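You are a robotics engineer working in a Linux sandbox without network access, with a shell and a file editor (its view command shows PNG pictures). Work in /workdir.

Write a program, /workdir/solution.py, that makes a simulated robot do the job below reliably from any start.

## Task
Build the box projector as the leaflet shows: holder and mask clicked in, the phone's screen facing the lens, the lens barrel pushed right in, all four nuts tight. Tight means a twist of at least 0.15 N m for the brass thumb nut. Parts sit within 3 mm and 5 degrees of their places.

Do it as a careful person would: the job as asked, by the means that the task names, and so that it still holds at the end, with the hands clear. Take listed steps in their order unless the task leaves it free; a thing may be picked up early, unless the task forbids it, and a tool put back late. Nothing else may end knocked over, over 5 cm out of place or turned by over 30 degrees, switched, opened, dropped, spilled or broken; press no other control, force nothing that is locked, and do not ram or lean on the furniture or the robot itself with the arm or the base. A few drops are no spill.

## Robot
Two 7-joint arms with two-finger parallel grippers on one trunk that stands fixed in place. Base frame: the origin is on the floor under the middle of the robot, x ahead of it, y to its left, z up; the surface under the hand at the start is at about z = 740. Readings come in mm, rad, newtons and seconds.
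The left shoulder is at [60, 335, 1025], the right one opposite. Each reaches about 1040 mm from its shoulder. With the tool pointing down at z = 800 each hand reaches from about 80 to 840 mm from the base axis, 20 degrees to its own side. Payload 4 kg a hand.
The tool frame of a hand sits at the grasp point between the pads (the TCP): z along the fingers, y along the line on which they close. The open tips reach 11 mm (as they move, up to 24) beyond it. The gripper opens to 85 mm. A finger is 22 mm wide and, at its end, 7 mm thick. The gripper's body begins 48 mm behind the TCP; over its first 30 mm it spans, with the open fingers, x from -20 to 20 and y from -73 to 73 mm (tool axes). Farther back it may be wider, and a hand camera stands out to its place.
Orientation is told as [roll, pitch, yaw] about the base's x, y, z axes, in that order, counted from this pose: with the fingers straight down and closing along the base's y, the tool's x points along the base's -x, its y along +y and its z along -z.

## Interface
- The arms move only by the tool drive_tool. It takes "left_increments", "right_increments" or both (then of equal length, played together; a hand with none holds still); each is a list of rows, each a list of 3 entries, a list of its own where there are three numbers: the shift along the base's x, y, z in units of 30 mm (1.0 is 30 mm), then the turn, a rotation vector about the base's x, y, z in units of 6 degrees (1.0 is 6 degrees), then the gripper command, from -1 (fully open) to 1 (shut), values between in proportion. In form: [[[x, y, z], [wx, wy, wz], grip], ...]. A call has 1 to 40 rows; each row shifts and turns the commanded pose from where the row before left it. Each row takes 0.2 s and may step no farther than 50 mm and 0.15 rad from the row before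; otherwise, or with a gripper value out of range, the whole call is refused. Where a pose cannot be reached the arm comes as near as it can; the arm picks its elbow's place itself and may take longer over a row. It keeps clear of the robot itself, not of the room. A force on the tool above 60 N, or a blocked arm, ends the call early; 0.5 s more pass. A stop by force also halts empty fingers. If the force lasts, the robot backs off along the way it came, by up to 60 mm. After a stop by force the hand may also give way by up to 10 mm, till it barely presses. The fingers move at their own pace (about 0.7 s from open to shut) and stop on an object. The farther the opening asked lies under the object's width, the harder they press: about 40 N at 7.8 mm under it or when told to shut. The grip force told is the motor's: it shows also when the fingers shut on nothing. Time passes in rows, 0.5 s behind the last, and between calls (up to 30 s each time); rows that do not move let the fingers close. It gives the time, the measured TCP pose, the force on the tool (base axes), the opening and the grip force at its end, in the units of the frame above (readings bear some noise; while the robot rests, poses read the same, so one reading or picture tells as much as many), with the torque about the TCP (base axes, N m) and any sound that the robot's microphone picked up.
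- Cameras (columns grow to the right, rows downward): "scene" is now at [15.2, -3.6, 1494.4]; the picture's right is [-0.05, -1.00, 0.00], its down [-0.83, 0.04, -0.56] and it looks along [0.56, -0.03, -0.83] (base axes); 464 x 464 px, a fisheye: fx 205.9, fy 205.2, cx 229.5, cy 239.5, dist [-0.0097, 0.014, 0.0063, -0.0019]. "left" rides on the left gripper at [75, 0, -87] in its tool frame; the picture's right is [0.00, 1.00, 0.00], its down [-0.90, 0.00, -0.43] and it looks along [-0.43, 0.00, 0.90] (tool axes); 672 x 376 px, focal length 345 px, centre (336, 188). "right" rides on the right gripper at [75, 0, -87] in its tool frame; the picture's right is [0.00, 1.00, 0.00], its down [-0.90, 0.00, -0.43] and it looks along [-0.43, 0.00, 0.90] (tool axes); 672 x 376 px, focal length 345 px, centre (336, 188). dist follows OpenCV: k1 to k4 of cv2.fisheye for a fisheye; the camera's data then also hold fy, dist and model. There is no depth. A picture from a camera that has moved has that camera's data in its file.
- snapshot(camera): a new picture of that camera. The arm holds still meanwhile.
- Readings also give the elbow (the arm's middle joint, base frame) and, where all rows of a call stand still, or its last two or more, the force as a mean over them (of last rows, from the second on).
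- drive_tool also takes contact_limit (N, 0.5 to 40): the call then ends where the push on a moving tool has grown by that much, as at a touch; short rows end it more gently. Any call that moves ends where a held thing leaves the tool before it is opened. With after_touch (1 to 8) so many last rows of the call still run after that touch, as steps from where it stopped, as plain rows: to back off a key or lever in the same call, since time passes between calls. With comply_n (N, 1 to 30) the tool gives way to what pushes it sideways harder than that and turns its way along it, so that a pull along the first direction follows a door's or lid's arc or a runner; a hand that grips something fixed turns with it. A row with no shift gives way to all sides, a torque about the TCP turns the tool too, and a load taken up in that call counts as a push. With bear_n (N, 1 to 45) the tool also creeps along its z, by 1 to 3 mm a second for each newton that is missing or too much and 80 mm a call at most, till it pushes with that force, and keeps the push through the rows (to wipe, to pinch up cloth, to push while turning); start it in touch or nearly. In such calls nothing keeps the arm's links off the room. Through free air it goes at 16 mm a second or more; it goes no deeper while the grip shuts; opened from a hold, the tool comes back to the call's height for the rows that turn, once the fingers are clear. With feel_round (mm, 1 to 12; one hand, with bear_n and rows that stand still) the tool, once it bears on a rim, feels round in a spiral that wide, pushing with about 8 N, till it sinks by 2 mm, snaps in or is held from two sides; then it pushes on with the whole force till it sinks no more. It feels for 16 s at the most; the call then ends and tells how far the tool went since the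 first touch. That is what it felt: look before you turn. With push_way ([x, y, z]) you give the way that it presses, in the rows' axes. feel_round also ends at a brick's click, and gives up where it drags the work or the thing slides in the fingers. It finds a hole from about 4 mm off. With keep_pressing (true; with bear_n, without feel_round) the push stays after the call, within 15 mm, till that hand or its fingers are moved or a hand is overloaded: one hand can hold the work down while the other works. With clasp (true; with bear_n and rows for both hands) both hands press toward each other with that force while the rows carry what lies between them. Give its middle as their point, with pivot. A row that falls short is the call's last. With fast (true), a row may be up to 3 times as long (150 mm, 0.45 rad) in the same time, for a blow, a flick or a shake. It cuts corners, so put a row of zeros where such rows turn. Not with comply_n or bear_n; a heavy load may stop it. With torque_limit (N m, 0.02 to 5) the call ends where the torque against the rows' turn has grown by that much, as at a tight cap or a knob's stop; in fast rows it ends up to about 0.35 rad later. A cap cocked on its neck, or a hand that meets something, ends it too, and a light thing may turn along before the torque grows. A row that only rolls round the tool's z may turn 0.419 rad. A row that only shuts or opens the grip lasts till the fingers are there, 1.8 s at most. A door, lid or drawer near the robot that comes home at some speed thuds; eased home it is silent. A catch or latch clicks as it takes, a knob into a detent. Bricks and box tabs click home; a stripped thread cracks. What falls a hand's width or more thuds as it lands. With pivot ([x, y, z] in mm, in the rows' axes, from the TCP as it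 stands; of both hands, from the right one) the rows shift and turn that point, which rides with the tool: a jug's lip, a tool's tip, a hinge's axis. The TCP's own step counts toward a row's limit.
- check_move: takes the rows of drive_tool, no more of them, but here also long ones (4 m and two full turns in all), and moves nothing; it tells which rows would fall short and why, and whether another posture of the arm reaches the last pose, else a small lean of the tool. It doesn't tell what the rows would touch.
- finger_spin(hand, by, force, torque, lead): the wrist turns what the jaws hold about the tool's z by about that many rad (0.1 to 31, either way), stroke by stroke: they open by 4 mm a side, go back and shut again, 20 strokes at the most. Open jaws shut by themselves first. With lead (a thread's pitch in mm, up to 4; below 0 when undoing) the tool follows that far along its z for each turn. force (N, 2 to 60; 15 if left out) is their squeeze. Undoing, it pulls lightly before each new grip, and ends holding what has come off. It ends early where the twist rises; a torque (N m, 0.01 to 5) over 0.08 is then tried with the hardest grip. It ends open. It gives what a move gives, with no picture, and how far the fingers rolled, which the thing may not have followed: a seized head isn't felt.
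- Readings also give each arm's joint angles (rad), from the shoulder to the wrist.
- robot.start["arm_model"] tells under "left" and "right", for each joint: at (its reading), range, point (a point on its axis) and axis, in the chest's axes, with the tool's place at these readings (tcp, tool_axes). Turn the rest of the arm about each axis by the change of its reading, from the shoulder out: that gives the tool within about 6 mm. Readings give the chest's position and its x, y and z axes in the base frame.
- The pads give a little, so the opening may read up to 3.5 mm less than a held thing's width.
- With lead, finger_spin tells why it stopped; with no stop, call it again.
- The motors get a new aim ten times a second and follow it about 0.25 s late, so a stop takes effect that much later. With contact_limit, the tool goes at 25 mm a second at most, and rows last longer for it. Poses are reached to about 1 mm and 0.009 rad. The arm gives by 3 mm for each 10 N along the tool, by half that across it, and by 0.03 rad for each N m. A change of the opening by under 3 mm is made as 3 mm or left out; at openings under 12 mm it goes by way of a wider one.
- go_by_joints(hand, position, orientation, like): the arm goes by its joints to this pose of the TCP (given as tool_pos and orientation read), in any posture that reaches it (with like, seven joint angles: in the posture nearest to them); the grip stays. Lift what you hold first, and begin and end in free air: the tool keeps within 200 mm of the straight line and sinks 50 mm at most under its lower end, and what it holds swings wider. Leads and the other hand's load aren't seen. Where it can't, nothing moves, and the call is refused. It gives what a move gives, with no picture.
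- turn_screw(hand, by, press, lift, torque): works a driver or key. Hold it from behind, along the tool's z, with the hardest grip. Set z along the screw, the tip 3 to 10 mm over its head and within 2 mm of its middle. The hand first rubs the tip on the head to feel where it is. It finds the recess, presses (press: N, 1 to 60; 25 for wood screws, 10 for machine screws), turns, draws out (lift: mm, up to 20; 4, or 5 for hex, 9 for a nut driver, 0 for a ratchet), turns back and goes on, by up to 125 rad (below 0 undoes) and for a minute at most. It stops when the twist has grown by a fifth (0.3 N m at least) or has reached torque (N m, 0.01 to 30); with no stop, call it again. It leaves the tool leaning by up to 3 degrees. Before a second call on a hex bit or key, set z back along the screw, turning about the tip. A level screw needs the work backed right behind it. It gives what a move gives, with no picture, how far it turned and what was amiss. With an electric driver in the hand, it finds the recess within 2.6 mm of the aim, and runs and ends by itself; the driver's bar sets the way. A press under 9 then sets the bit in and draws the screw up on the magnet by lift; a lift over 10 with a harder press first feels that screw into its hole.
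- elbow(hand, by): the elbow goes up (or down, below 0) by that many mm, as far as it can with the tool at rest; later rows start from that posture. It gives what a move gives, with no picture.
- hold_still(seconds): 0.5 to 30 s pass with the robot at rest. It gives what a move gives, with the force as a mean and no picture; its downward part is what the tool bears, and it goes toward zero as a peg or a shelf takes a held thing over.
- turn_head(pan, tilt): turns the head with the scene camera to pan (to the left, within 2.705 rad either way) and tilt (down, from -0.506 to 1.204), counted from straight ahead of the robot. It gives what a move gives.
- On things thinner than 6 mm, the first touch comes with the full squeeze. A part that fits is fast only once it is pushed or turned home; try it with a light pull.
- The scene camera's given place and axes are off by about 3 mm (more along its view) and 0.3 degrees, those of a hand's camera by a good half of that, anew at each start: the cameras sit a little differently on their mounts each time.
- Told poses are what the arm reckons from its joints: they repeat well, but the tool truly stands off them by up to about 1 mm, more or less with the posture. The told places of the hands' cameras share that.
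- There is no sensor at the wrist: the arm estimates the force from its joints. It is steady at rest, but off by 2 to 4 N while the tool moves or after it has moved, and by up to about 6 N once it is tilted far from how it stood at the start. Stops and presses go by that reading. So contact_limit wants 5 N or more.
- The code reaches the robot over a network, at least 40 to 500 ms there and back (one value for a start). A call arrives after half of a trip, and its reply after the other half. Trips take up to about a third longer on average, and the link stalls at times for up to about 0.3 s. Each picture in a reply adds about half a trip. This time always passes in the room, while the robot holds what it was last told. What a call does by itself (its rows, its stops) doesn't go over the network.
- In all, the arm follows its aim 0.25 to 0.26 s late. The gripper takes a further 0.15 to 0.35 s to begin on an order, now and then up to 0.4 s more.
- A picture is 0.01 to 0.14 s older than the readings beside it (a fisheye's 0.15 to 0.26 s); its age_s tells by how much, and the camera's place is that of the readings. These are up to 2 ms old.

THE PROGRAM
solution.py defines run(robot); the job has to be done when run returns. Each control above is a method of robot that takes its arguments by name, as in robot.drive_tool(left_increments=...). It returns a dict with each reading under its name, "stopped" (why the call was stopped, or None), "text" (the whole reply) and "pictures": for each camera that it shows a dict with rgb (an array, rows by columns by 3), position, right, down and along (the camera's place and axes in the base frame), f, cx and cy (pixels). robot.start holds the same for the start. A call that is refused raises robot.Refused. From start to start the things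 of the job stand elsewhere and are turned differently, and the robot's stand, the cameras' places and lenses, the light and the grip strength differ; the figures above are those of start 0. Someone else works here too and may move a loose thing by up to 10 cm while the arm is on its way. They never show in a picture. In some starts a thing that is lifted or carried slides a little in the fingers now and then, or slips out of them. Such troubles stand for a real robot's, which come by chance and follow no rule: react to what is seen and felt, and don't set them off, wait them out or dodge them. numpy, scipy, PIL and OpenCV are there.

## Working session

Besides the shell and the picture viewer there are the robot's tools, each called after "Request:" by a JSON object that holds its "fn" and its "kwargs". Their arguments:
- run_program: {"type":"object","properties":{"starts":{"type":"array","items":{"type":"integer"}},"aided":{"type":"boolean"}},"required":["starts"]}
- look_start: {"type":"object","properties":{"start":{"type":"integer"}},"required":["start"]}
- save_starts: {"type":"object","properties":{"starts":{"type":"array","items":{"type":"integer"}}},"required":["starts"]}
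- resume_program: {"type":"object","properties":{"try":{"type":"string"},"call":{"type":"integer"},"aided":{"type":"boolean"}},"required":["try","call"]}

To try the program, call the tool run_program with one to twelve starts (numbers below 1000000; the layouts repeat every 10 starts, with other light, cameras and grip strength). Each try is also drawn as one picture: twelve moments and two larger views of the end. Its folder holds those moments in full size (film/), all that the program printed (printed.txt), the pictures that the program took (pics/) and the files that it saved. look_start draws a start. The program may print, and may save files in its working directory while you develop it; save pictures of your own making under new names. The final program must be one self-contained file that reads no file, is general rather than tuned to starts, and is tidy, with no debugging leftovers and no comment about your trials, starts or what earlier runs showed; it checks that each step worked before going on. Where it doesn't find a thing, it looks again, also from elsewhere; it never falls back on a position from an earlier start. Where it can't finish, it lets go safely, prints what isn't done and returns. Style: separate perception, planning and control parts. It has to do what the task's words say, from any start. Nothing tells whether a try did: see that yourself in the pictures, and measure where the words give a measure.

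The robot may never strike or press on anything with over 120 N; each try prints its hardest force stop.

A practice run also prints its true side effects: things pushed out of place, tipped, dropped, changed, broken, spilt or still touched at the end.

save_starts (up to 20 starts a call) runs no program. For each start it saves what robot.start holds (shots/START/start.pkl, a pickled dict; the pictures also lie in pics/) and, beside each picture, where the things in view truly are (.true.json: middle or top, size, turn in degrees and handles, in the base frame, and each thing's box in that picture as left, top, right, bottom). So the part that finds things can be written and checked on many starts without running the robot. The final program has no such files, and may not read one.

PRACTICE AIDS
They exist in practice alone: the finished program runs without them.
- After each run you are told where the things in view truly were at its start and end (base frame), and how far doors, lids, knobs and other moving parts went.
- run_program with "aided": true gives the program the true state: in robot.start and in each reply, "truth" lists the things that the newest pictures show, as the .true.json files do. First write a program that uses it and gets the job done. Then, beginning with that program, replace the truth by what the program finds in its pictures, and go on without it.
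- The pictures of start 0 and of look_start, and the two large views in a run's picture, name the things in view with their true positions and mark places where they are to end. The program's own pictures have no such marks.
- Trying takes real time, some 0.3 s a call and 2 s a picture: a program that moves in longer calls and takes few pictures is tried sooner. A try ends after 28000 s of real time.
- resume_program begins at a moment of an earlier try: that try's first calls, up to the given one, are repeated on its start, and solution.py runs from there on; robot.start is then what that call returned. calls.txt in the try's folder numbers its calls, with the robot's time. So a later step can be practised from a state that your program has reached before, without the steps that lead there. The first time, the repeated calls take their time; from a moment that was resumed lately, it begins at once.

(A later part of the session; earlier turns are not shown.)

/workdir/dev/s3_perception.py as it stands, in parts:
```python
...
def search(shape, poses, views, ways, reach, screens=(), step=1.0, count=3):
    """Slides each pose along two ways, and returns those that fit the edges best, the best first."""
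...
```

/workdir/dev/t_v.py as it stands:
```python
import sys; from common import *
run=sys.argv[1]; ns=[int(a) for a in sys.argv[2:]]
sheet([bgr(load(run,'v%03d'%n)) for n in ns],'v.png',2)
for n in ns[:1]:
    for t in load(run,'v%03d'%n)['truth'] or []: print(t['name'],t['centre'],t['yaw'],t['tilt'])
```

View /workdir/runs/021_start155/film.png

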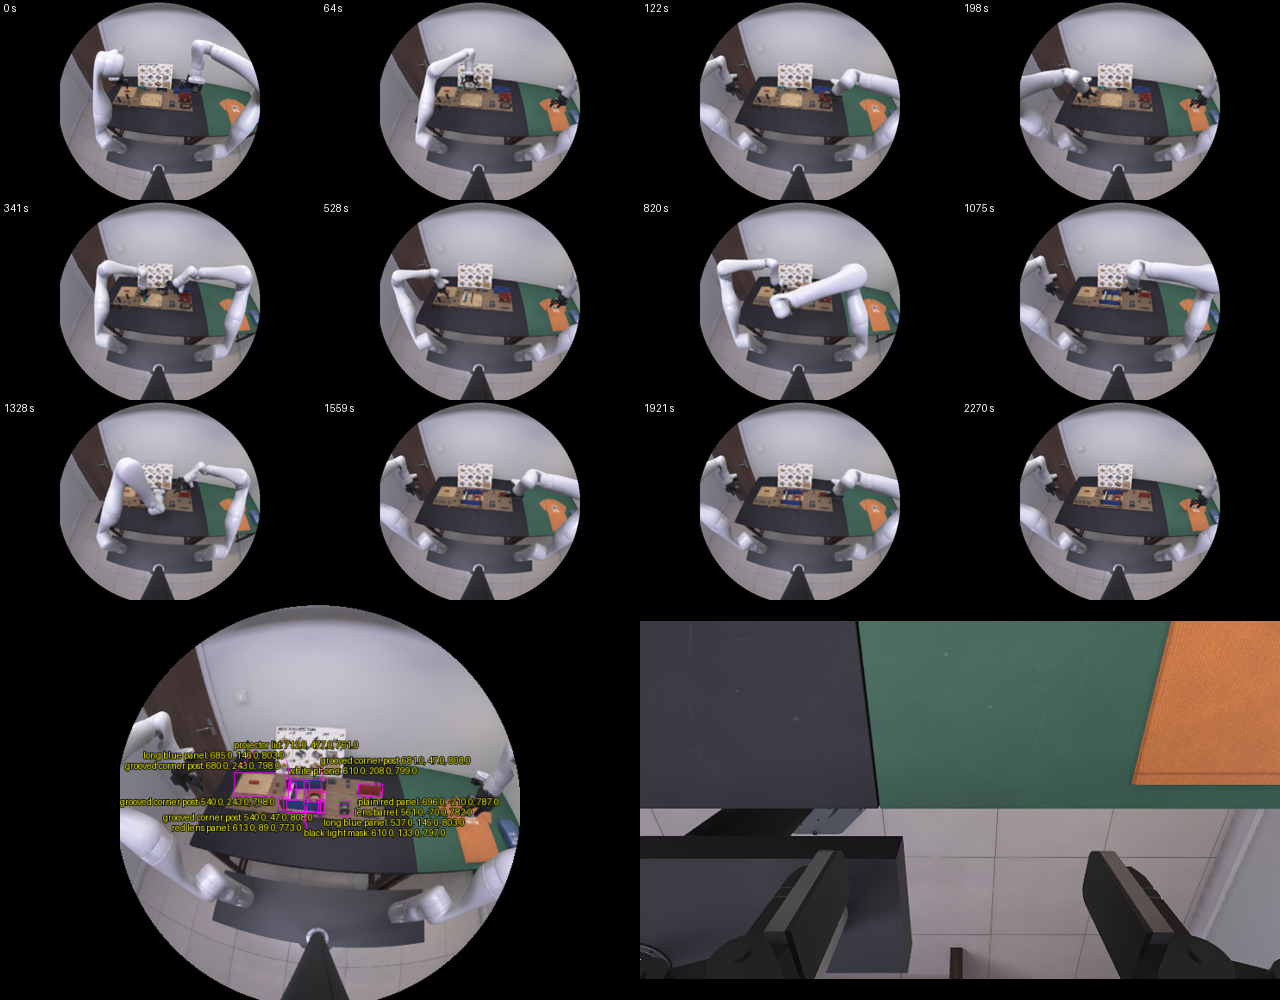

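```bash
cd /workdir/dev; ./lg 021 148 | awk -F'[][]' '{split($2,a," "); if (a[1]>=316 && a[1]<=348) print}' | grep -v "\. look" | cut -c1-420
```

```text
[316 708 2006 247] . drive l {'contact_limit': 20} [590.9, 573.7, 853.3] F [0.0, -0.6, -0.3] T [0.01, -0.06, 0.02] o 20.0 q [-0.69 0.9 -0.55 1.22 0.46 1.15 0.01] 
[317 710 2008 247] . drive l [591.8, 573.2, 955.3] F [0.6, -2.5, -1.1] T [0.41, 0.06, 0.16] o 20.0 q [-0.69 0.81 -0.59 1.06 0.42 1.4 0.06] 
[318 712 2012 247] . go_by l dq 0.01 [539.8, 57.6, 956.8] F [0.0, -1.1, 0.6] T [0.07, -0.04, 0.18] o 20.0 q [0.06 0.84 -0.99 1.22 0.69 1.42 0.59] 
[318 712 2013 247] watch [135.83 -185.4 190.61] -60.00000000000006
[319 718 2018 247] . go_by r dq 0.05 [423.2, 19.7, 951.2] F [2.2, 0.3, 1.1] T [0.08, 0.31, -0.02] o 85.2 q [0.01 0.69 -1.36 2.11 1.6 0.98 1.43] 
[323 721 2024 247] anchor left [0.97 -0.95 0.49 -0.03 0.02 -0.06] q 0.99 196
[323 721 2024 247] anchor right [0.81 -0.18 0.17 -0.02 -0.02 0.] q 0.93 240
[323 721 2025 248] sight post slid [1.26 -0.01 -0.49 -0.06 -0.11 0.19] off [-0.22 1.13 116.53 0.06 0.1 0.34] q 0.71 226 TRUE-fit [0.2 -1.1 0.5] yaw 90.0 tilt 0
[324 723 2028 248] . drive l {'contact_limit': 10} [538.7, 58.5, 934.8] F [0.2, -1.7, 0.3] T [0.22, 0.15, 0.06] o 20.0 q [0.06 0.86 -0.98 1.25 0.69 1.38 0.58] 
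[327 725 2031 248] anchor left [-0.13 0.31 -0.11 0. -0.02 0.01] q 0.98 180
[327 725 2031 248] anchor right [0.21 -0.15 0.16 -0.01 -0.03 -0.05] q 0.92 221
[327 725 2032 249] sight post slid [-0.22 -0.05 -0.31 -0.12 -0.03 0.01] off [-0.6 -0.75 94.9 -0.34 -0.02 -0.25] q 0.71 228 TRUE-fit [0.6 -0.2 0.1] yaw 90.0 tilt 1
[328 726 2033 249] . drive l [539.5, 57.5, 931.8] F [-0.4, -1.6, 0.2] T [0.23, 0.06, 0.06] o 20.0 q [0.05 0.86 -0.98 1.27 0.7 1.35 0.58] 
[329 728 2036 249] . drive l {'contact_limit': 10} [539.1, 58.1, 925.4] F [0.4, -2.1, 0.1] T [0.36, 0.19, 0.19] o 20.0 q [0.05 0.87 -0.97 1.28 0.7 1.34 0.57] 
[329 728 2036 249] slide to 85 at [-0.11 -0.03 85. 0.23 -0.31 -0.25] F [0.4, -2.1, 0.1]
[332 730 2039 249] anchor left [0.23 -0.05 -0.5 0. -0.04 -0.02] q 0.98 182
[332 730 2039 249] anchor right [0.09 -0.09 0.11 -0. -0.03 -0.02] q 0.92 219
[332 730 2039 249] sight post slid [0.27 0.09 0.12 0.1 -0.14 0.22] off [0.12 0.3 85.56 0.45 -0.53 -0.02] q 0.68 224 TRUE-fit [0.9 -1.3 -0.6] yaw 90.0 tilt 1
[333 734 2046 249] . drive l {'contact_limit': 10} [539.3, 57.8, 846.7] F [-0.9, -0.7, -0.3] T [0.06, -0.14, 0.13] o 20.0 q [0.06 0.96 -0.92 1.38 0.78 1.18 0.51] 
[333 734 2046 249] slide to 7 at [0.13 0.48 6.86 0.45 -0.35 -0.02] F [-0.9, -0.7, -0.3]
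[334 736 2050 249] . drive l {'contact_limit': 10} [539.6, 57.2, 843.2] F [-0.3, -0.9, 0.2] T [0.2, 0.15, 0.06] o 20.0 q [0.07 0.96 -0.91 1.39 0.79 1.17 0.5] ['stopped in row 8 (left hand): the force on the tool changed ']
[334 736 2050 249] slide to -9.0 at [0.55 0.86 3.35 0.56 -0.12 0.09] F [-0.3, -0.9, 0.2]
[335 754 2093 249] . drive l {'bear_n': 10, 'feel_round': 3} [540.8, 58.1, 842.7] F [-4.1, -1.0, 9.4] T [-0.11, -0.01, 0.28] o 20.0 q [0.07 0.96 -0.89 1.37 0.75 1.16 0.55] ['the left tool went since the first touch: [1.2, 0.9, -0.3]']
[335 754 2093 249] felt round [-0.06 1.47 2.86 -0.25 -0.52 -0.82]
[338 755 2098 249] anchor left [0.1 0.88 0.06 0.02 0.02 -0.03] q 1.00 130
[338 755 2098 249] anchor right [0.2 0.81 -0.14 -0.02 0.01 -0.05] q 0.90 149
[338 755 2099 250] sight post slid [-0.38 0.08 -0.53 0.04 -0.5 0.37] off [-0.44 0.63 2.33 -0.33 -1.15 -0.65] q 0.77 169 TRUE-fit [1.4 -0.6 0.7] yaw 89.0 tilt 1
[339 758 2104 250] . drive l {'contact_limit': 13.0} [540.6, 58.0, 842.7] F [-0.8, -0.3, 2.1] T [0.02, 0.02, 0.26] o 20.0 q [0.07 0.95 -0.88 1.38 0.74 1.16 0.53] ['stopped in row 7 (left hand): the force on the tool changed ']
[339 758 2104 250] slide to -10.8 at [-0.51 0.61 2.33 -0.08 -0.93 0.38] F [-0.8, -0.3, 2.1]
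[340 766 2123 250] . drive l {'bear_n': 13.0, 'feel_round': 3} [538.0, 58.5, 842.3] F [0.0, -0.9, 2.4] T [0.11, 0.11, 0.11] o 20.0 q [0.08 0.92 -0.86 1.42 0.75 1.11 0.51] ['the left tool went since the first touch: [-2.6, 0.2, -0.2]', 'stopped in row 2 (left hand): it sank and bears again, or is held from two sides; the commanded pose is now the measured one']
[340 766 2123 250] felt round [-0.92 -0.7 1.95 1.69 -1.05 0.03]
[343 767 2128 250] anchor left [-0.19 -0.55 0.01 -0.01 0.01 -0.26] q 0.99 138
[343 767 2128 250] anchor right [0.21 -0.64 0.21 0.01 -0.02 -0.14] q 0.91 165
[343 767 2129 250] sight post slid [-0.04 -0.3 0.01 -0.8 -0.37 0.26] off [-0.45 -0.07 1.95 0.86 -1.42 0.19] q 0.78 162 TRUE-fit [1.4 -0.9 1.] yaw 90.0 tilt 1
[344 770 2133 250] . drive l [538.0, 58.4, 842.2] F [-0.2, -0.9, 1.4] T [0.11, 0.08, 0.13] o 36.0 q [0.08 0.92 -0.86 1.42 0.75 1.11 0.51] 
[345 771 2135 250] . drive l [538.3, 58.4, 912.3] F [-0.4, -2.2, 0.2] T [0.23, 0.01, 0.11] o 36.0 q [0.07 0.84 -0.9 1.34 0.68 1.25 0.58] 
[348 773 2137 250] anchor left [0.59 -0.19 0.37 0.02 -0.01 -0.02] q 0.93 190
[348 773 2137 250] anchor right [-0.08 0.1 -0.24 -0.03 0.03 -0.06] q 0.91 177
[348 773 2138 251] HOME post [-0.09 0.33 2.6 -0.21 -1.05 1.2] q 0.78 306 TRUE-fit [1. -1. 3.] yaw 90.0 tilt 1
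[348 773 2138 251] . choose c009
[348 773 2139 252] CARRY post left [-259.66 -156.01 -10.74] -> [0. -159.14 19.] cost 26.1 20 
```

```bash
cd /workdir/dev; for r in /workdir/runs/02[01]_start*; do grep -h "HOME post" $r/log.txt; done | sed 's/.*HOME post \[ *//; s/\].*//' | awk '{print $3}' | sort -n | awk '{a[NR]=$1} END{print NR, a[1],a[2],a[3],a[int(NR/2)],a[NR-4],a[NR-3],a[NR-2],a[NR-1],a[NR]}'; for k in holder phone mask "blue panel" "lens panel" "plain red panel" "lens barrel" lid; do echo -n "$k: "; for r in /workdir/runs/02[01]_start*; do grep -h "HOME $k" $r/log.txt; done | sed "s/.*HOME $k \[ *//; s/\].*//" | awk '{print sqrt($1*$1+$2*$2+$3*$3), sqrt($4*$4+$5*$5+$6*$6)}' | sort -n | awk '{a[NR]=sprintf("%.1f/%.1f",$1,$2)} END{print NR, a[int(NR/2)],a[NR-4],a[NR-3],a[NR-2],a[NR-1],a[NR]}'; done; for r in /workdir/runs/02[01]_start*; do grep -h "felt round" $r/log.txt; done | sed 's/.*felt round \[ *//; s/\].*//' | awk '{printf "%.1f ", $3}' | tr ' ' '\n' | sort -n | uniq -c | tr '\n' ';'
```

```text
92 -0.47 -0.43 -0.35 -0.09 0.14 0.16 0.18 0.23 2.6
holder: 24 0.3/0.1 0.4/0.3 0.4/0.1 0.4/0.3 0.5/0.3 0.5/0.4
phone: 23 0.7/1.6 0.9/1.5 0.9/1.6 1.0/1.5 1.1/1.5 1.3/0.8
mask: 23 0.3/0.2 0.5/0.3 0.5/0.4 0.6/0.2 0.8/0.2 0.9/0.3
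blue panel: 46 0.4/0.4 0.8/0.2 0.9/0.2 0.9/0.1 1.0/0.2 1.1/0.2
lens panel: 21 0.6/0.3 0.7/0.1 0.9/0.2 0.9/0.4 0.9/0.3 1.0/0.3
plain red panel: 22 0.3/0.4 0.4/0.3 0.4/0.3 0.4/0.5 0.6/0.5 4.2/6.7
lens barrel: 21 0.7/0.1 0.9/0.3 0.9/0.2 0.9/0.2 1.0/0.4 1.1/0.2
lid: 21 0.5/0.4 0.7/0.3 0.7/0.6 0.7/0.3 0.7/0.1 1.1/0.6
      1 -1.6;      1 -1.3;      2 -1.1;      2 -1.0;      1 -0.9;      3 -0.8;      4 -0.7;      2 -0.6;      3 -0.5;      7 -0.4;      8 -0.3;      8 -0.2;      8 -0.1;      6 -0.0;      5 0.0;      7 0.1;     10 0.2;      3 0.3;      4 0.4;      3 0.5;      2 0.6;      1 0.7;      1 1.9;      1 2.6;      1 2.7;      3 2.9;      2 3.0;
```

```bash
cd /workdir/dev; cat > t_st.py <<'E'
import glob,re,collections,numpy as np
d=collections.defaultdict(list);h=collections.defaultdict(list)
for f in sorted(glob.glob('/workdir/runs/0[12][0-9]_start*/log.txt')):
    if int(f.split('/')[3][:3])<16: continue
    last=None
    for l in open(f):
        m=re.search(r'sight (.*) slid .* off \[(.*?)\]',l)
        if m: last=(m[1],np.array(m[2].split(),float))
        m=re.search(r'HOME (.*?) \[(.*?)\] q (\S+)',l)
        if m and last:
            v=np.array(m[2].split(),float)
            if m[1]=='nut' and 'TRUE' in l: continue
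            d[m[1]].append(round(last[1][0 if 'barrel' in m[1] else 2],1)); h[m[1]].append((round(np.linalg.norm(v[:3]),1),round(np.linalg.norm(v[3:]),1),float(m[3]),f.split('/')[3]))
for k in d:
    print(k,len(d[k]),'sight',[float(x) for x in sorted(d[k])[-8:]])
    print('    shift',[(float(a),float(b),c,e) for a,b,c,e in sorted(h[k])[-3:]],'angle',[float(x[1]) for x in sorted(h[k],key=lambda x:x[1])[-4:]],'q',[x[2] for x in sorted(h[k],key=lambda x:x[2])[:3]])
E
python t_st.py
```

```text
holder 47 sight [13.7, 13.7, 13.8, 14.0, 14.1, 14.2, 14.2, 14.2]
    shift [(0.5, 0.4, 0.81, '016_start110'), (0.5, 0.4, 0.94, '020_start218'), (0.6, 0.5, 0.92, '016_start118')] angle [0.4, 0.4, 0.4, 0.5] q [0.81, 0.81, 0.82]
phone 45 sight [0.7, 0.7, 0.7, 0.7, 0.8, 0.8, 0.8, 1.5]
    shift [(1.1, 1.5, 0.74, '021_start146'), (1.1, 1.6, 0.78, '019_start137'), (1.3, 0.8, 0.81, '021_start149')] angle [1.6, 1.6, 1.7, 1.9] q [0.68, 0.72, 0.74]
mask 45 sight [14.8, 14.9, 14.9, 14.9, 15.0, 15.2, 15.4, 15.6]
    shift [(0.9, 0.3, 0.7, '021_start144'), (1.1, 0.7, 0.77, '019_start137'), (1.7, 0.3, 0.6, '019_start136')] angle [0.4, 0.5, 0.5, 0.7] q [0.6, 0.69, 0.7]
post 178 sight [0.4, 0.4, 0.5, 0.5, 0.5, 0.7, 2.0, 2.2]
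    shift [(1.1, 1.0, 0.79, '018_start120'), (1.2, 0.5, 0.87, '018_start120'), (2.6, 1.6, 0.78, '021_start148')] angle [1.1, 1.2, 1.3, 1.6] q [0.68, 0.7, 0.71]
blue panel 90 sight [0.4, 0.4, 0.4, 0.5, 0.5, 0.5, 0.6, 2.5]
    shift [(1.0, 0.2, 0.78, '020_start209'), (1.1, 0.2, 0.76, '021_start144'), (1.1, 0.5, 0.64, '016_start113')] angle [0.5, 0.5, 0.6, 0.6] q [0.64, 0.69, 0.7]
lens panel 43 sight [0.4, 0.4, 0.5, 0.6, 0.6, 0.8, 0.9, 1.1]
    shift [(0.9, 0.3, 0.82, '021_start142'), (0.9, 0.4, 0.78, '020_start209'), (1.0, 0.3, 0.85, '021_start144')] angle [0.4, 0.4, 0.4, 0.4] q [0.7, 0.74, 0.76]
plain red panel 44 sight [0.2, 0.2, 0.2, 0.2, 0.2, 0.4, 0.4, 0.6]
    shift [(1.3, 0.6, 0.73, '016_start113'), (1.9, 0.7, 0.83, '016_start118'), (4.2, 6.7, 0.92, '021_start142')] angle [0.6, 0.7, 0.8, 6.7] q [0.73, 0.74, 0.77]
lens barrel 43 sight [-0.8, -0.8, -0.8, -0.8, -0.8, -0.8, -0.7, -0.5]
    shift [(1.1, 0.3, 0.89, '019_start138'), (1.1, 0.4, 0.78, '019_start135'), (1.3, 0.3, 0.84, '019_start137')] angle [0.4, 0.5, 0.5, 0.5] q [0.74, 0.75, 0.76]
lid 43 sight [0.3, 0.3, 0.3, 0.3, 0.4, 0.6, 1.1, 2.3]
    shift [(0.9, 0.7, 0.67, '016_start114'), (1.1, 0.6, 0.68, '021_start148'), (1.8, 1.5, 0.63, '019_start136')] angle [0.6, 0.6, 0.7, 1.5] q [0.63, 0.63, 0.65]
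nut 63 sight [5.4, 5.4, 5.5, 5.6, 5.6, 5.7, 5.7, 5.8]
    shift [(1.1, 0.2, 0.78, '018_start120'), (1.1, 0.3, 0.84, '018_start120'), (1.1, 0.4, 0.86, '020_start209')] angle [0.4, 0.4, 0.4, 0.4] q [0.75, 0.75, 0.75]
```

```bash
cd /workdir/dev; ./lg 021 143 | grep -v '] \. ' | grep -E "CARRY|TROUBLE|RETRY|DROP|HOME|detected|gone" | cut -c1-200 | sed -n '11,48p'
```

```text
[64 161 1045 161] detected post [-397.21 -118.7 18.79] [0. -0. -1.] q 0.70 571
[64 161 1058 164] CARRY holder left [-74.88 150.29 4.02] -> [-62. 0. 7.3] cost 5.0 26 
[93 259 1202 170] HOME holder [0.15 0.21 0.03 -0.16 -0.18 -0.01] q 0.93 419 TRUE-fit [0.5 0.1 1.3] yaw 90.0 tilt 0
[93 259 1210 172] CARRY phone left [105.02 155.35 16.93] -> [-62. 0. 35.5] cost 9.2 8 
[108 300 1248 173] DROP phone mid [70.82 110.2 153.71]
[110 303 1250 173] TROUBLE the phone is not in the fingers
[130 348 1419 218] detected phone [66.75 110.65 17.11] [-0.01 -0. -1.] q 0.67 1316
[130 348 1420 218] CARRY phone left [66.75 110.65 17.11] -> [-62. 0. 35.5] cost 3.1 8 
[164 452 1557 224] HOME phone [-0.29 0.39 0.43 -0. 1.66 0.35] q 0.85 439 TRUE-fit [0.3 0. 1.] yaw -45.0 tilt 90
[164 452 1559 225] CARRY mask right [364.99 -67.9 29.06] -> [12. 0. 32.] cost 1.1 5 
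[179 492 1604 226] DROP mask lift [363.93 -65.4 124.86]
[181 495 1608 226] TROUBLE the mask is not in the fingers
[199 538 1709 252] detected mask [365.08 -108.97 -9.02] [0.97 -0. -0.26] q 0.64 1670
[199 538 1713 254] CARRY mask left [365.08 -108.97 -8.1] -> [105.66 -150. 214.] cost 25.1 72 onward
[244 671 1862 260] HOME mask [0.05 -0.14 0.01 0.05 -0.27 0.18] q 0.80 500 TRUE-fit [0. 0. 0.] yaw 90.0 tilt 0
[244 671 1863 261] CARRY post left [-412.07 -59.53 28.01] -> [98. 70. 37.] cost 1.2 20 
[285 756 1982 264] HOME post [0.32 -0.37 -0.26 0.09 0.06 0.04] q 0.90 309 TRUE-fit [1. 0. 0.] yaw -90.0 tilt 0
[285 756 1982 264] CARRY post left [-397.21 -118.7 19.01] -> [-98. 70. 37.] cost 0.7 20 
[325 840 2097 267] HOME post [0.6 -0.29 -0.09 0.14 -0.2 0.49] q 0.82 265 TRUE-fit [0. -1. 0.] yaw -89.0 tilt 0
[325 840 2097 268] CARRY post left [-65.3 -221.97 19.06] -> [98. -70. 37.] cost 0.6 20 
[367 924 2209 272] HOME post [-0.22 0.01 -0.19 0.06 0.19 -0.17] q 0.92 296 TRUE-fit [1. 0. 0.] yaw -179.0 tilt 0
[367 924 2209 272] CARRY post left [-317.74 -128.68 19.04] -> [-98. -70. 37.] cost 0.6 20 
[409 1015 2430 275] HOME post [0.72 -0.01 0.14 0.13 -0.16 0.63] q 0.85 300 TRUE-fit [-0. 0. 0.] yaw -179.0 tilt 0
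[409 1015 2432 277] CARRY blue panel right [334.97 131.99 25.97] -> [0. 70. 38.] cost 6.7 4 
[422 1043 2466 277] TROUBLE the blue panel does not come free
[442 1088 2524 281] CARRY blue panel right [335.43 132.66 25.94] -> [0. 70. 38.] cost 6.7 4 
[479 1155 2650 284] HOME blue panel [-0. -0.58 -0.31 0.08 -0.08 -0.18] q 0.72 222 TRUE-fit [0. 0. 0.] yaw -90.0 tilt 0
[479 1155 2650 285] CARRY blue panel right [335.07 176.04 25.97] -> [0. -70. 38.] cost 10.7 4 
[518 1227 2796 289] HOME blue panel [0. 0.49 -0.07 -0. -0.06 -0.26] q 0.84 228 TRUE-fit [-0. 1. 0.] yaw -90.0 tilt 0
[518 1227 2797 290] CARRY lens panel right [365. 14.92 25.91] -> [98. 0. 38.] cost 0.9 14 
[533 1259 2842 290] TROUBLE the arm was stopped on its way: stopped (right hand): the held thing left the tool; the commanded pose is now the measured one
[552 1301 2903 297] detected lens panel [350.45 54.45 20.85] [0.79 0.14 -0.6] q 0.81 1034
[552 1301 2983 357] TROUBLE no way to bring a lens panel to its place
[583 1398 3044 367] detected lens panel [350.22 54. 21.48] [0.78 0.14 -0.61] q 0.81 601
[583 1398 3159 438] TROUBLE no way to bring a lens panel to its place
[615 1495 3228 447] detected lens panel [350.19 54.28 21.24] [0.78 0.14 -0.6] q 0.83 583
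[615 1495 3352 522] TROUBLE no way to bring a lens panel to its place
[647 1592 3413 532] detected lens panel [350.24 54.2 20.51] [0.78 0.14 -0.61] q 0.82 579
```

```bash
cd /workdir/dev; ./lg 021 143 | awk -F'[][]' '{split($2,a," "); if ((a[1]>=415 && a[1]<=432) || (a[1]>=522 && a[1]<=536)) print}' | grep -v "\. look" | cut -c1-380
```

```text
[416 1032 2452 277] approach blue panel [0.04 0.74 0.01 -0.36 -0. 0.09] q 0.52 148 TRUE-fit [-0. -0.7 0.] yaw -90.0 tilt 0
[417 1035 2453 277] . drive r {'contact_limit': 10} [742.2, -231.0, 851.1] F [-2.8, 0.8, 0.5] T [-0.23, -0.15, -0.16] o 20.0 q [-0.32 1.29 -1.01 0.67 0.44 1.36 1.41] 
[419 1037 2456 277] approach blue panel [0.09 0.51 0.01 -0.74 0. 0.16] q 0.47 264 TRUE-fit [-0.1 -0.5 0.] yaw -90.0 tilt 0
[420 1040 2459 277] . drive r {'contact_limit': 8.0} [741.8, -216.7, 827.6] F [-1.0, 0.2, 3.2] T [-0.25, 0.05, -0.05] o 20.0 q [-0.31 1.31 -1. 0.71 0.45 1.31 1.4] 
[421 1041 2461 277] . drive r [742.1, -217.1, 828.2] F [-0.8, 0.0, 2.7] T [-0.13, 0.05, 0.01] o 3.9 q [-0.31 1.31 -1. 0.71 0.45 1.31 1.4] 
[422 1043 2466 277] . drive r {'contact_limit': 20} [742.2, -217.3, 852.6] F [-2.6, 0.6, 1.9] T [-0.04, -0.09, -0.25] o 0.0 q [-0.3 1.28 -1. 0.68 0.43 1.35 1.39] ['stopped in row 4 (right hand): the held thing left the tool; the commanded pose is now the measured one']
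[422 1043 2466 277] TROUBLE the blue panel does not come free
[424 1047 2471 277] . drive r [742.2, -217.3, 852.7] F [-2.6, 0.6, 1.9] T [-0.03, -0.1, -0.24] o 20.0 q [-0.3 1.28 -1. 0.68 0.43 1.35 1.39] 
[425 1049 2473 277] . drive r [742.2, -251.8, 913.3] F [-1.6, -0.1, 1.5] T [0.11, 0.06, -0.13] o 20.0 q [-0.31 1.23 -1.01 0.56 0.4 1.51 1.43] 
[426 1051 2476 277] . drive r [742.1, -251.9, 913.0] F [-1.5, -0.2, 1.6] T [0.1, 0.07, -0.14] o 85.1 q [-0.31 1.23 -1.01 0.56 0.4 1.51 1.43] 
[427 1055 2479 277] . go_by r dq 0.05 [379.7, -560.6, 1060.1] F [-1.1, 0.0, 1.3] T [-0.04, -0.1, 0.08] o 85.1 q [-1.05 0.26 -0.55 1.56 0.14 1.37 0.49] 
[428 1060 2485 277] . go_by r dq 0.01 [570.5, -139.6, 1001.5] F [0.5, -0.4, 0.1] T [0.07, 0.08, -0.06] o 85.1 q [0.04 0.41 -0.59 1.67 0.63 0.83 -0.91] 
[431 1065 2489 277] . go_by r dq 0.03 [571.4, -320.6, 1002.1] F [-1.9, 1.1, 0.5] T [-0.2, 0.18, -0.26] o 85.1 q [-0.46 0.32 -0.63 1.8 0.36 0.68 -0.34] 
[522 1240 2813 290] . go_by r dq 0.00 [625.4, -260.5, 899.7] F [-1.7, 0.0, -1.2] T [0.1, -0.07, 0.11] o 38.0 q [-0.32 0.95 -1. 1.23 0.78 1.34 0.94] 
[523 1241 2814 290] . drive r {'contact_limit': 10} [625.4, -260.5, 899.8] F [-1.6, -0.2, -0.2] T [0.11, -0.14, 0.01] o 38.0 q [-0.32 0.95 -0.99 1.23 0.78 1.34 0.94] 
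[525 1243 2817 290] approach lens panel [-0.08 -0.05 -0.02 -0.35 0. -0.02] q 0.58 227 TRUE-fit [0.1 0.1 0.1] yaw -90.0 tilt 0
[526 1246 2821 290] . drive r {'contact_limit': 10} [625.3, -260.2, 857.3] F [-2.2, -0.2, 2.9] T [-0.13, -0.28, 0.21] o 38.0 q [-0.31 1. -0.96 1.28 0.8 1.27 0.92] 
[528 1248 2823 290] approach lens panel [-0.14 -0.1 -0.05 -0.29 0.01 0.02] q 0.60 445 TRUE-fit [0.1 0.2 0.1] yaw -90.0 tilt 0
[529 1251 2826 290] . drive r {'contact_limit': 8.0} [625.8, -260.6, 829.0] F [-3.3, 0.9, 1.2] T [-0.05, -0.23, 0.11] o 38.0 q [-0.31 1.03 -0.94 1.3 0.82 1.21 0.91] 
[530 1252 2829 290] . drive r [625.8, -260.5, 829.0] F [-3.0, 0.8, 1.5] T [-0.02, -0.22, 0.1] o 14.0 q [-0.31 1.03 -0.94 1.3 0.82 1.21 0.91] 
[531 1254 2833 290] . drive r {'contact_limit': 20} [626.5, -260.7, 852.8] F [-0.7, -0.9, -0.9] T [0.15, -0.11, -0.18] o 14.0 q [-0.31 1. -0.95 1.27 0.79 1.26 0.93] 
[532 1256 2836 290] . drive r [626.5, -261.2, 954.8] F [-1.5, 0.7, 0.1] T [-0.19, 0.13, 0.05] o 14.0 q [-0.3 0.9 -1.01 1.12 0.72 1.48 1.] 
[533 1259 2842 290] . go_by r dq 1.49 [631.6, -223.3, 952.8] F [-1.5, -0.6, 1.3] T [0.06, -0.17, 0.2] o 0.0 q [-0.21 0.91 -0.96 1.06 0.69 1.49 0.74] ['heard: thud', 'stopped (right hand): the held thing left the tool; the commanded pose is now the measured one']
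[533 1259 2842 290] TROUBLE the arm was stopped on its way: stopped (right hand): the held thing left the tool; the commanded pose is now the measured one
[535 1262 2846 290] . drive r [631.9, -224.7, 953.0] F [-0.9, -0.2, 1.0] T [-0.11, 0.13, 0.17] o 38.0 q [-0.21 0.91 -0.96 1.06 0.69 1.49 0.74] 
[536 1264 2847 290] . drive r [631.9, -224.7, 953.0] F [-0.9, -0.2, 0.8] T [-0.11, 0.13, 0.18] o 85.1 q [-0.21 0.91 -0.96 1.06 0.69 1.49 0.74] 
```

```bash
cd /workdir/dev; python t_v.py 021_start143 $(./lg 021 143 | awk -F'[][]' '{split($2,a," "); if (a[1]>=536 && a[1]<=552) print}' | grep "\. look" | sed 's/.* v0*//' | head -4) 
```

```text
white phone [611.0, 167.0, 797.0] -98.0 90
grooved corner post [680.0, 7.0, 798.0] -90.0 0
grooved corner post [680.0, 203.0, 798.0] -89.0 0
grooved corner post [541.0, 203.0, 798.0] -180.0 0
grooved corner post [540.0, 7.0, 798.0] -180.0 0
long blue panel [541.0, 105.0, 799.0] -90.0 0
long blue panel [680.0, 105.0, 799.0] -90.0 0
plain red panel [698.0, -260.0, 787.0] -90.0 4
red lens panel [665.0, -245.0, 782.0] -92.0 53
lens barrel [561.0, -120.0, 782.0] -90.0 90
projector lid [714.0, 505.0, 761.0] 52.0 0
teal phone holder [610.0, 167.0, 768.0] 90.0 0
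black light mask [610.0, 93.0, 793.0] 90.0 0
brass thumb nut [427.0, 301.0, 747.0] 139.0 0
brass thumb nut [591.0, 283.0, 756.0] -147.0 0
brass thumb nut [674.0, 335.0, 756.0] 90.0 0
```

View /workdir/pics/v.png

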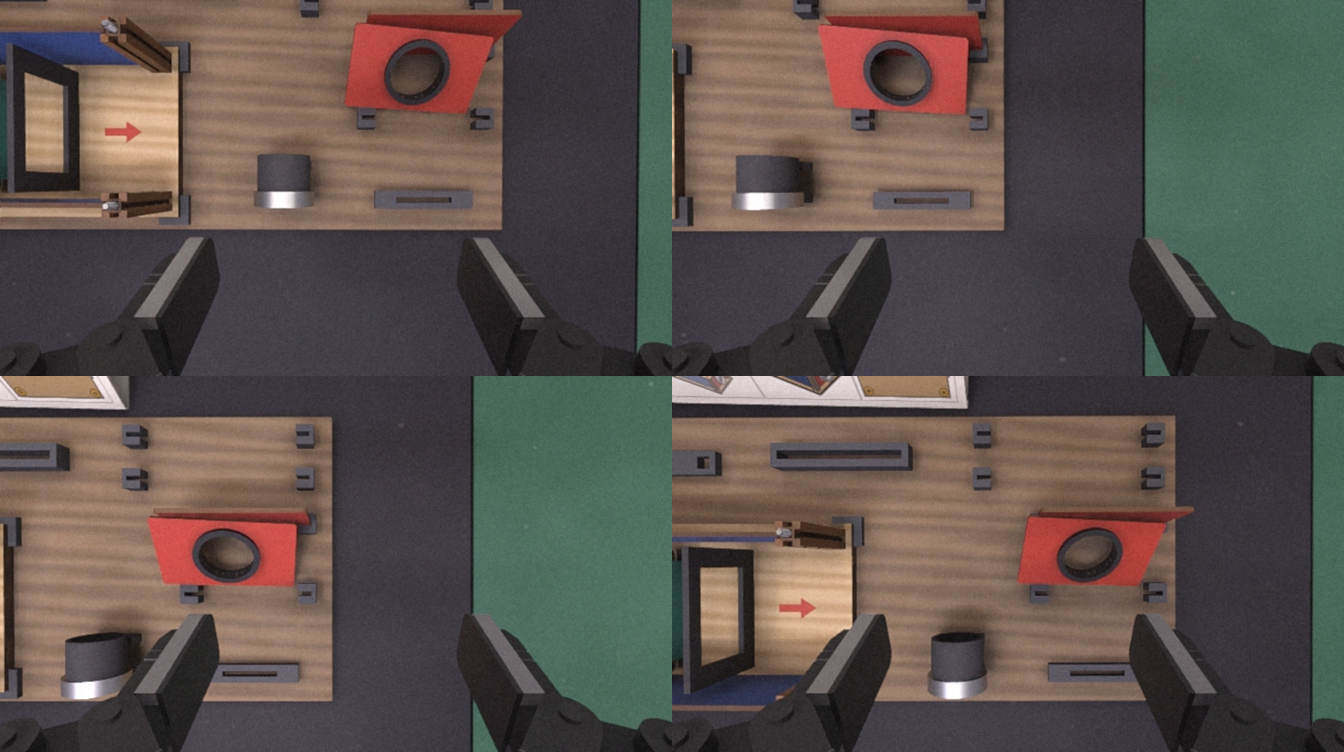

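```bash
cd /workdir/dev; for s in 144 151 154; do echo == $s; ./lg 021 $s | grep -v '] \. ' | grep -E "CARRY|TROUBLE|RETRY|DROP|detected|gone" | awk 'NR>11' | grep -B2 -A2 "TROUBLE" | cut -c1-170; done
```

```text
== 144
[66 165 1542 352] CARRY holder left [-35.97 181.2 3.59] -> [-62. 0. 7.3] cost 4.7 26 
[79 223 1595 353] DROP holder hover [-61.88 0.42 130.01]
[81 226 1599 353] TROUBLE the holder is not in the fingers
[99 256 1723 402] detected holder [-68.69 -50.53 18.68] [0.58 -0.01 -0.82] q 0.50 1100
[99 256 1768 423] TROUBLE no way to bring a holder to its place
[131 346 1861 448] detected holder [-68.23 -50.65 13.88] [0.71 -0.01 0.71] q 0.59 1076
[131 346 1863 449] CARRY holder left [-68.23 -50.65 15.38] -> [-62. 0. 7.3] cost 27.1 26 
[141 392 1897 450] TROUBLE the holder is not in the fingers
[160 431 1949 462] detected holder [-71.54 -51.8 12.24] [1. -0. 0.01] q 0.85 988
[160 431 1957 469] CARRY holder right [-71.54 -51.8 13.12] -> [0. -165.23 27.] cost 20.5 23 
--
[236 628 2142 480] CARRY phone left [104.95 154.69 17.08] -> [-62. 0. 35.5] cost 5.0 8 
[251 661 2169 480] DROP phone mid [50.79 94.86 152.44]
[253 664 2171 480] TROUBLE the phone is not in the fingers
[272 701 2244 514] detected phone [47.58 95.26 21.11] [-0.01 -0.07 -1.] q 0.63 1188
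[272 701 2244 514] CARRY phone left [47.58 95.26 21.11] -> [-62. 0. 35.5] cost 0.7 8 
--
[571 1275 3179 549] CARRY blue panel right [335.2 175.48 26.] -> [0. -70. 38.] cost 2.4 4 
[585 1310 3207 549] DROP blue panel hover [0.61 -69.73 152.41]
[587 1312 3209 549] TROUBLE the blue panel is not in the fingers
[605 1347 3244 561] detected blue panel [-3.46 -70.01 38.28] [0. -0. 1.] q 0.93 570
[605 1347 3245 562] CARRY blue panel left [-3.46 -70.01 38.28] -> [0. -70. 38.] cost 1.7 4 
--
[907 1818 3830 610] CARRY nut left [-167.95 41.97 -4.99] -> [98. -70. 88.] cost 3.0 24.5 
[942 1876 3894 614] CARRY nut right [-206.3 -107.24 -8.95] -> [-98. -70. 88.] cost 15.3 24.5 
[945 1884 3899 614] TROUBLE no free way for the arm
[948 1893 3905 615] CARRY nut right [-206.3 -107.24 -8.95] -> [-98. -70. 88.] cost 20.6 24.5 
[949 1894 3906 615] TROUBLE no free way for the arm
[950 1897 3908 616] CARRY nut right [-206.3 -107.24 -8.95] -> [-98. -70. 88.] cost 26.8 24.5 
[951 1898 3909 616] TROUBLE no free way for the arm
[952 1900 3911 617] CARRY nut right [-206.3 -107.24 -8.95] -> [-98. -70. 88.] cost 32.6 24.5 
[953 1902 3913 618] TROUBLE no free way for the arm
[954 1904 3915 619] CARRY nut right [-206.3 -107.24 -8.95] -> [-98. -70. 88.] cost 38.6 24.5 
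[955 1906 3916 619] TROUBLE no free way for the arm
[956 1907 3918 620] CARRY nut right [-206.3 -107.24 -8.95] -> [-98. -70. 88.] cost 44.6 24.5 
[957 1909 3921 621] TROUBLE no free way for the arm
[958 1911 3923 622] CARRY nut right [-206.3 -107.24 -8.95] -> [-98. -70. 88.] cost 50.6 24.5 
[959 1913 3926 623] TROUBLE no free way for the arm
[960 1915 3929 623] CARRY nut right [-206.3 -107.24 -8.95] -> [-98. -70. 88.] cost 56.6 24.5 
[961 1917 3931 624] TROUBLE no free way for the arm
[962 1919 3942 631] CARRY nut right [-206.3 -107.24 -8.95] -> [0. -157.3 -14.] cost 12.8 24.5 
[980 1964 3975 634] CARRY nut left [-0.6 -157.01 -14.] -> [-98. -70. 88.] cost 3.4 24.5 
== 151
[324 709 2000 215] CARRY blue panel right [334.83 131.43 26.01] -> [0. 70. 38.] cost 8.0 4 
[339 741 2030 216] DROP blue panel lift [335.95 129.89 136.88]
[341 743 2032 216] TROUBLE the blue panel is not in the fingers
[359 781 2082 233] detected blue panel [335.93 166.46 -6.07] [-0.99 0.01 -0.15] q 0.66 640
[359 781 2083 234] CARRY blue panel right [334.96 175.41 26.01] -> [0. 70. 38.] cost 15.8 4 
[368 816 2105 235] TROUBLE the hand met something at the blue panel
[372 826 2117 235] CARRY blue panel right [334.99 179.5 26.07] -> [0. 70. 38.] cost 12.9 4 
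[381 842 2129 236] TROUBLE the hand met something at the blue panel
[385 851 2142 237] CARRY blue panel right [334.99 179.17 26.01] -> [0. 70. 38.] cost 13.3 4 
[394 871 2158 237] TROUBLE the hand met something at the blue panel
[398 884 2172 238] CARRY blue panel right [335. 178.37 25.82] -> [0. 70. 38.] cost 15.5 4 
[407 903 2187 238] TROUBLE the hand met something at the blue panel
[411 916 2202 239] CARRY blue panel right [335.05 178.83 25.69] -> [0. 70. 38.] cost 16.8 4 
[420 933 2218 240] TROUBLE the hand met something at the blue panel
[424 943 2228 241] CARRY blue panel right [335.13 177.65 25.59] -> [0. 70. 38.] cost 21.3 4 
[433 960 2243 241] TROUBLE the hand met something at the blue panel
[437 969 2255 242] CARRY blue panel right [335.14 178.03 25.54] -> [0. 70. 38.] cost 21.5 4 
[447 995 2293 243] TROUBLE the blue panel is not in the fingers
[466 1032 2359 252] detected blue panel [336.14 151.05 33.19] [-0.55 0. 0.84] q 0.77 773
[466 1032 2379 269] CARRY blue panel right [336.14 151.05 33.19] -> [154.04 -150. 214.] cost 28.4 76 onward
[518 1158 2590 277] CARRY blue panel right [335.93 166.46 -6.07] -> [153.69 -150. 214.] cost 38.2 76 onward
[525 1178 2610 278] TROUBLE the blue panel is no longer in its place
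[543 1217 2652 280] CARRY blue panel right [335.31 174.64 25.67] -> [0. -70. 38.] cost 14.3 4 
[582 1281 2796 285] CARRY lens panel right [364.9 14.12 25.89] -> [98. 0. 38.] cost 1.1 14 
--
[698 1497 3086 299] CARRY lid left [-388.57 65.67 0.6] -> [0. 0. 89.] cost 1.0 18 
[714 1534 3107 300] DROP lid mid [-148.09 24.27 136.57]
[716 1537 3110 300] TROUBLE the lid is not in the fingers
[734 1572 3130 301] gone nut [-167.77 97.84 -4.97] 0.0006314787238154455 411
[734 1572 3130 301] gone nut [-191.89 -16.05 -4.98] 0.0004552703427473066 334
--
[833 1781 3403 351] CARRY nut left [-166.91 98.7 -4.99] -> [-98. 70. 88.] cost 2.9 24.5 
[847 1812 3423 351] DROP nut mid [-151.11 91.33 129.9]
[849 1815 3426 351] TROUBLE the nut is not in the fingers
[867 1848 3460 359] detected nut [-150.29 90.77 -5.] [-0. 0. 1.] q 0.88 411
[867 1848 3466 363] CARRY nut left [-150.29 90.77 -4.99] -> [-98. 70. 88.] cost 3.0 24.5 
== 154
[343 767 2175 243] CARRY blue panel right [334.89 132.09 25.98] -> [0. 70. 38.] cost 2.5 4 
[358 797 2202 244] DROP blue panel lift [335.25 131.58 124.92]
[360 800 2204 244] TROUBLE the blue panel is not in the fingers
[378 838 2242 247] CARRY blue panel right [335. 131.59 25.84] -> [0. 70. 38.] cost 2.5 4 
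[415 897 2339 251] CARRY blue panel right [334.96 176.13 26.01] -> [0. -70. 38.] cost 2.9 4 
[455 961 2493 256] CARRY lens panel right [364.87 14.99 25.9] -> [98. 0. 38.] cost 0.8 14 
[471 991 2529 256] DROP lens panel mid [170.45 3.55 162.89]
[473 993 2533 257] TROUBLE the lens panel is not in the fingers
[491 1031 2577 264] detected lens panel [174.93 3. 31.4] [0. 0.1 -1.] q 0.76 1303
[491 1031 2577 264] CARRY lens panel right [174.93 3. 31.89] -> [98. 0. 38.] cost 0.8 14 
--
[566 1174 2879 274] CARRY lens barrel right [224.79 -48.96 20.76] -> [95. 0. 38.] cost 5.2 57 
[580 1205 2929 274] DROP lens barrel mid [207.92 -24.22 150.92]
[582 1208 2940 274] TROUBLE the lens barrel is not in the fingers
[600 1242 3001 290] detected lens barrel [214.81 65.94 15.23] [0.11 0.96 -0.25] q 0.78 805
[600 1242 3002 291] CARRY lens barrel right [214.81 65.94 15.59] -> [95. 0. 38.] cost 5.2 57 
--
[709 1442 3216 309] CARRY nut left [-168.32 134.02 -4.97] -> [-98. 70. 88.] cost 2.9 24.5 
[742 1498 3283 314] CARRY nut left [-168.06 41.94 -4.99] -> [98. -70. 88.] cost 3.0 24.5 
[755 1529 3304 315] TROUBLE the nut is not in the fingers
[774 1566 3344 321] detected nut [-166.37 44.7 -5.15] [-0. -0. 1.] q 0.90 414
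[774 1566 3349 324] CARRY nut left [-166.37 44.7 -4.99] -> [98. -70. 88.] cost 3.5 24.5 
[809 1638 3418 328] CARRY nut right [-206.09 -107.61 -9.1] -> [-98. -70. 88.] cost 13.5 24.5 
[814 1658 3427 328] TROUBLE the hand met something over the nut
[820 1673 3437 329] CARRY nut right [-206.09 -107.61 -9.1] -> [-98. -70. 88.] cost 19.5 24.5 
[824 1687 3443 329] TROUBLE the hand met something over the nut
[830 1701 3451 329] CARRY nut right [-206.09 -107.61 -9.1] -> [-98. -70. 88.] cost 25.5 24.5 
[834 1714 3457 329] TROUBLE the hand met something over the nut
[840 1729 3465 330] CARRY nut right [-206.09 -107.61 -9.1] -> [-98. -70. 88.] cost 31.5 24.5 
[844 1742 3472 330] TROUBLE the hand met something over the nut
[850 1757 3481 331] CARRY nut right [-206.09 -107.61 -9.1] -> [-98. -70. 88.] cost 37.5 24.5 
[854 1770 3488 331] TROUBLE the hand met something over the nut
[860 1785 3497 332] CARRY nut right [-206.09 -107.61 -9.1] -> [-98. -70. 88.] cost 43.5 24.5 
[864 1798 3505 332] TROUBLE the hand met something over the nut
[870 1813 3517 333] CARRY nut right [-206.09 -107.61 -9.1] -> [-98. -70. 88.] cost 49.5 24.5 
[874 1826 3526 333] TROUBLE the hand met something over the nut
[880 1841 3537 334] CARRY nut right [-206.09 -107.61 -9.1] -> [-98. -70. 88.] cost 55.5 24.5 
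[884 1855 3546 334] TROUBLE the hand met something over the nut
[890 1870 3569 342] CARRY nut right [-206.09 -107.61 -9.1] -> [0. -157.3 -14.] cost 11.8 24.5 
[908 1919 3619 345] CARRY nut left [-0.8 -157.07 -14.] -> [-98. -70. 88.] cost 3.4 24.5 
```

```bash
cd /workdir/dev; ./lg 021 142 | grep -v '] \. ' | grep -v anchor | grep -A34 "DROP plain" | cut -c1-200
```

```text
[548 1102 3000 480] DROP plain red panel mid [85.89 33.83 161.49]
[550 1105 3004 480] TROUBLE the plain red panel is not in the fingers
[568 1140 3025 481] rack plain red panel [np.float64(0.0), np.float64(0.0)] 418 [0.08 0.91 -0.01 -0.75 -0. 1.53]
[568 1140 3030 486] climbed [([72.0, 35.0, 103.0], np.float64(3.63)), ([39.0, -76.0, 46.0], np.float64(1.4)), ([110.0, 135.0, 31.0], np.float64(1.39)), ([51.0, 38.0, 80.0], np.float64(1.3)), ([106.0, 
[568 1140 3031 486] fits [([72.0, 35.0, 104.0], np.float64(0.61)), ([84.0, 33.0, 161.0], np.float64(0.05)), ([365.0, 87.0, 26.0], np.float64(0.0)), ([368.0, 87.0, 26.0], np.float64(0.0)), ([-108.0, 0.
[568 1140 3042 493] climbed [([72.0, 35.0, 104.0], np.float64(3.68)), ([-39.0, -75.0, 46.0], np.float64(1.5)), ([-17.0, -75.0, 47.0], np.float64(1.39)), ([-22.0, 76.0, 42.0], np.float64(1.26)), ([94.0
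[568 1140 3042 493] fits [([72.0, 35.0, 104.0], np.float64(0.62)), ([72.0, 35.0, 104.0], np.float64(0.62)), ([72.0, 35.0, 104.0], np.float64(0.61)), ([84.0, 33.0, 161.0], np.float64(0.05)), ([365.0, 8
[568 1140 3045 495] detected plain red panel [71.99 34.96 104.] [0.01 0.69 0.72] q 0.62 1035
[568 1140 3045 495] CARRY plain red panel left [71.99 34.96 104.] -> [-98. 0. 38.] cost 3.3 4 
[574 1168 3058 496] approach plain red panel [1.23 0.05 0.61 -0.07 -0.63 -0.07] q 0.69 222 TRUE-fit [-1.2 -0. 0.4] yaw -90.0 tilt 44
[577 1173 3062 496] approach plain red panel [1.02 -0.19 0.98 -0.07 -0.72 -0.11] q 0.59 444 TRUE-fit [-1. 0.2 0.] yaw -90.0 tilt 44
[583 1185 3072 497] watch [118.75 44.95 190.61] 15.000000000000005
[588 1195 3080 497] sight plain red panel slid [0.08 0.09 -1.11 -0.53 -0.14 0.1] off [-0.96 -0.86 112.18 -0.36 0.07 -0.13] q 0.91 342 TRUE-fit [-0. -0.1 0.8] yaw 0.0 tilt 0
[592 1199 3086 498] sight plain red panel slid [0.11 -0.14 0.44 0.11 -0.18 0.1] off [-0.08 0.59 82.4 0.28 -0.37 -0.11] q 0.87 341 TRUE-fit [-0.9 0.4 0.6] yaw 0.0 tilt 0
[594 1202 3088 498] slide to 72 at [-0.14 -0.97 72.35 -0.35 0.02 0.43] F [1.2, -1.3, -0.7]
[597 1204 3093 498] sight plain red panel slid [0.11 -0.25 0.14 -0.01 -0.15 0.12] off [-0.18 -0.68 72.67 -0.36 0.04 0.41] q 0.83 315 TRUE-fit [-0.8 0.7 0.3] yaw 0.0 tilt 0
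[598 1208 3100 498] slide to 7 at [0.28 -0.92 7.96 -0.36 0.04 0.41] F [0.6, 0.0, -2.3]
[599 1210 3106 498] slide to -9.0 at [0.33 -0.61 -0.16 -0.07 0.1 0.39] F [1.6, 0.3, 0.1]
[602 1212 3111 499] sight plain red panel slid [0.11 0. -0.37 0.82 -0.24 -0.03] off [0.24 -0.72 -0.3 0.75 0.01 0.29] q 0.72 89 TRUE-fit [-0.2 0.7 0.3] yaw 0.0 tilt 0
[607 1217 3119 500] HOME plain red panel [4.13 0.03 -0.62 0.83 -6.6 0.31] q 0.92 156 TRUE-fit [0. -1. 0.] yaw 0.0 tilt 0
[607 1217 3119 500] CARRY plain red panel left [-93.87 0.03 37.38] -> [-98. 0. 38.] cost 1.2 4 
[613 1230 3127 500] approach plain red panel [0. -0.08 0.1 0.01 0.01 0.01] q 0.68 78 TRUE-fit [-4.1 -1. 0.5] yaw 0.0 tilt 0
[616 1235 3132 501] approach plain red panel [0.16 -0.13 0.17 -0.03 0.01 0.02] q 0.67 156 TRUE-fit [-4.3 -0.9 0.5] yaw 0.0 tilt 0
[618 1239 3137 501] watch [118.75 -44.95 190.61] -15.000000000000009
[620 1247 3155 501] slide to -9.0 at [4.06 -0.57 -0.61 0.46 -1.95 0.21] F [0.4, -2.0, -1.0]
[624 1251 3165 502] sight plain red panel slid [0.08 0. 0.47 -0.83 -0.22 -0.02] off [-0.6 -0.5 -0.16 -0.32 -0.32 -0.09] q 0.76 92 TRUE-fit [0.6 -0.5 0.2] yaw 0.0 tilt 0
[629 1256 3172 502] HOME plain red panel [-0.28 -0. -0.49 -0.07 -0.52 0.01] q 0.78 156 TRUE-fit [0. -1. 0.] yaw 0.0 tilt 0
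[629 1256 3173 503] CARRY lens barrel right [224.77 -48.97 20.82] -> [95. 0. 38.] cost 5.2 57 
[636 1272 3182 503] approach lens barrel [0.7 -0.09 -0.31 -0.31 -0. -0.29] q 0.79 143 TRUE-fit [0.5 1.1 0.5] yaw -90.0 tilt 90
[639 1276 3185 504] approach lens barrel [0.83 -0.18 -0.73 -0.49 0. -0.17] q 0.85 282 TRUE-fit [0.4 1.2 0.9] yaw -90.0 tilt 90
[644 1285 3193 504] DROP lens barrel lift [226.97 -47.66 103.93]
[646 1288 3195 504] TROUBLE the lens barrel is not in the fingers
[665 1325 3217 505] rack lens barrel [np.float64(0.08), np.float64(0.22)] 910 [-0.08 -2.09 -0.06 0. -2.39 -179.84]
[665 1325 3234 514] climbed [([225.0, -75.0, 14.0], np.float64(5.39)), ([226.0, -57.0, 15.0], np.float64(3.23)), ([226.0, -103.0, 13.0], np.float64(1.81)), ([148.0, 151.0, 45.0], np.float64(1.2)), ([1
[665 1325 3255 521] fits [([225.0, -74.0, 15.0], np.float64(0.69)), ([225.0, -74.0, 15.0], np.float64(0.61)), ([225.0, -59.0, 16.0], np.float64(0.35)), ([225.0, -57.0, 16.0], np.float64(0.3)), ([225.0
```

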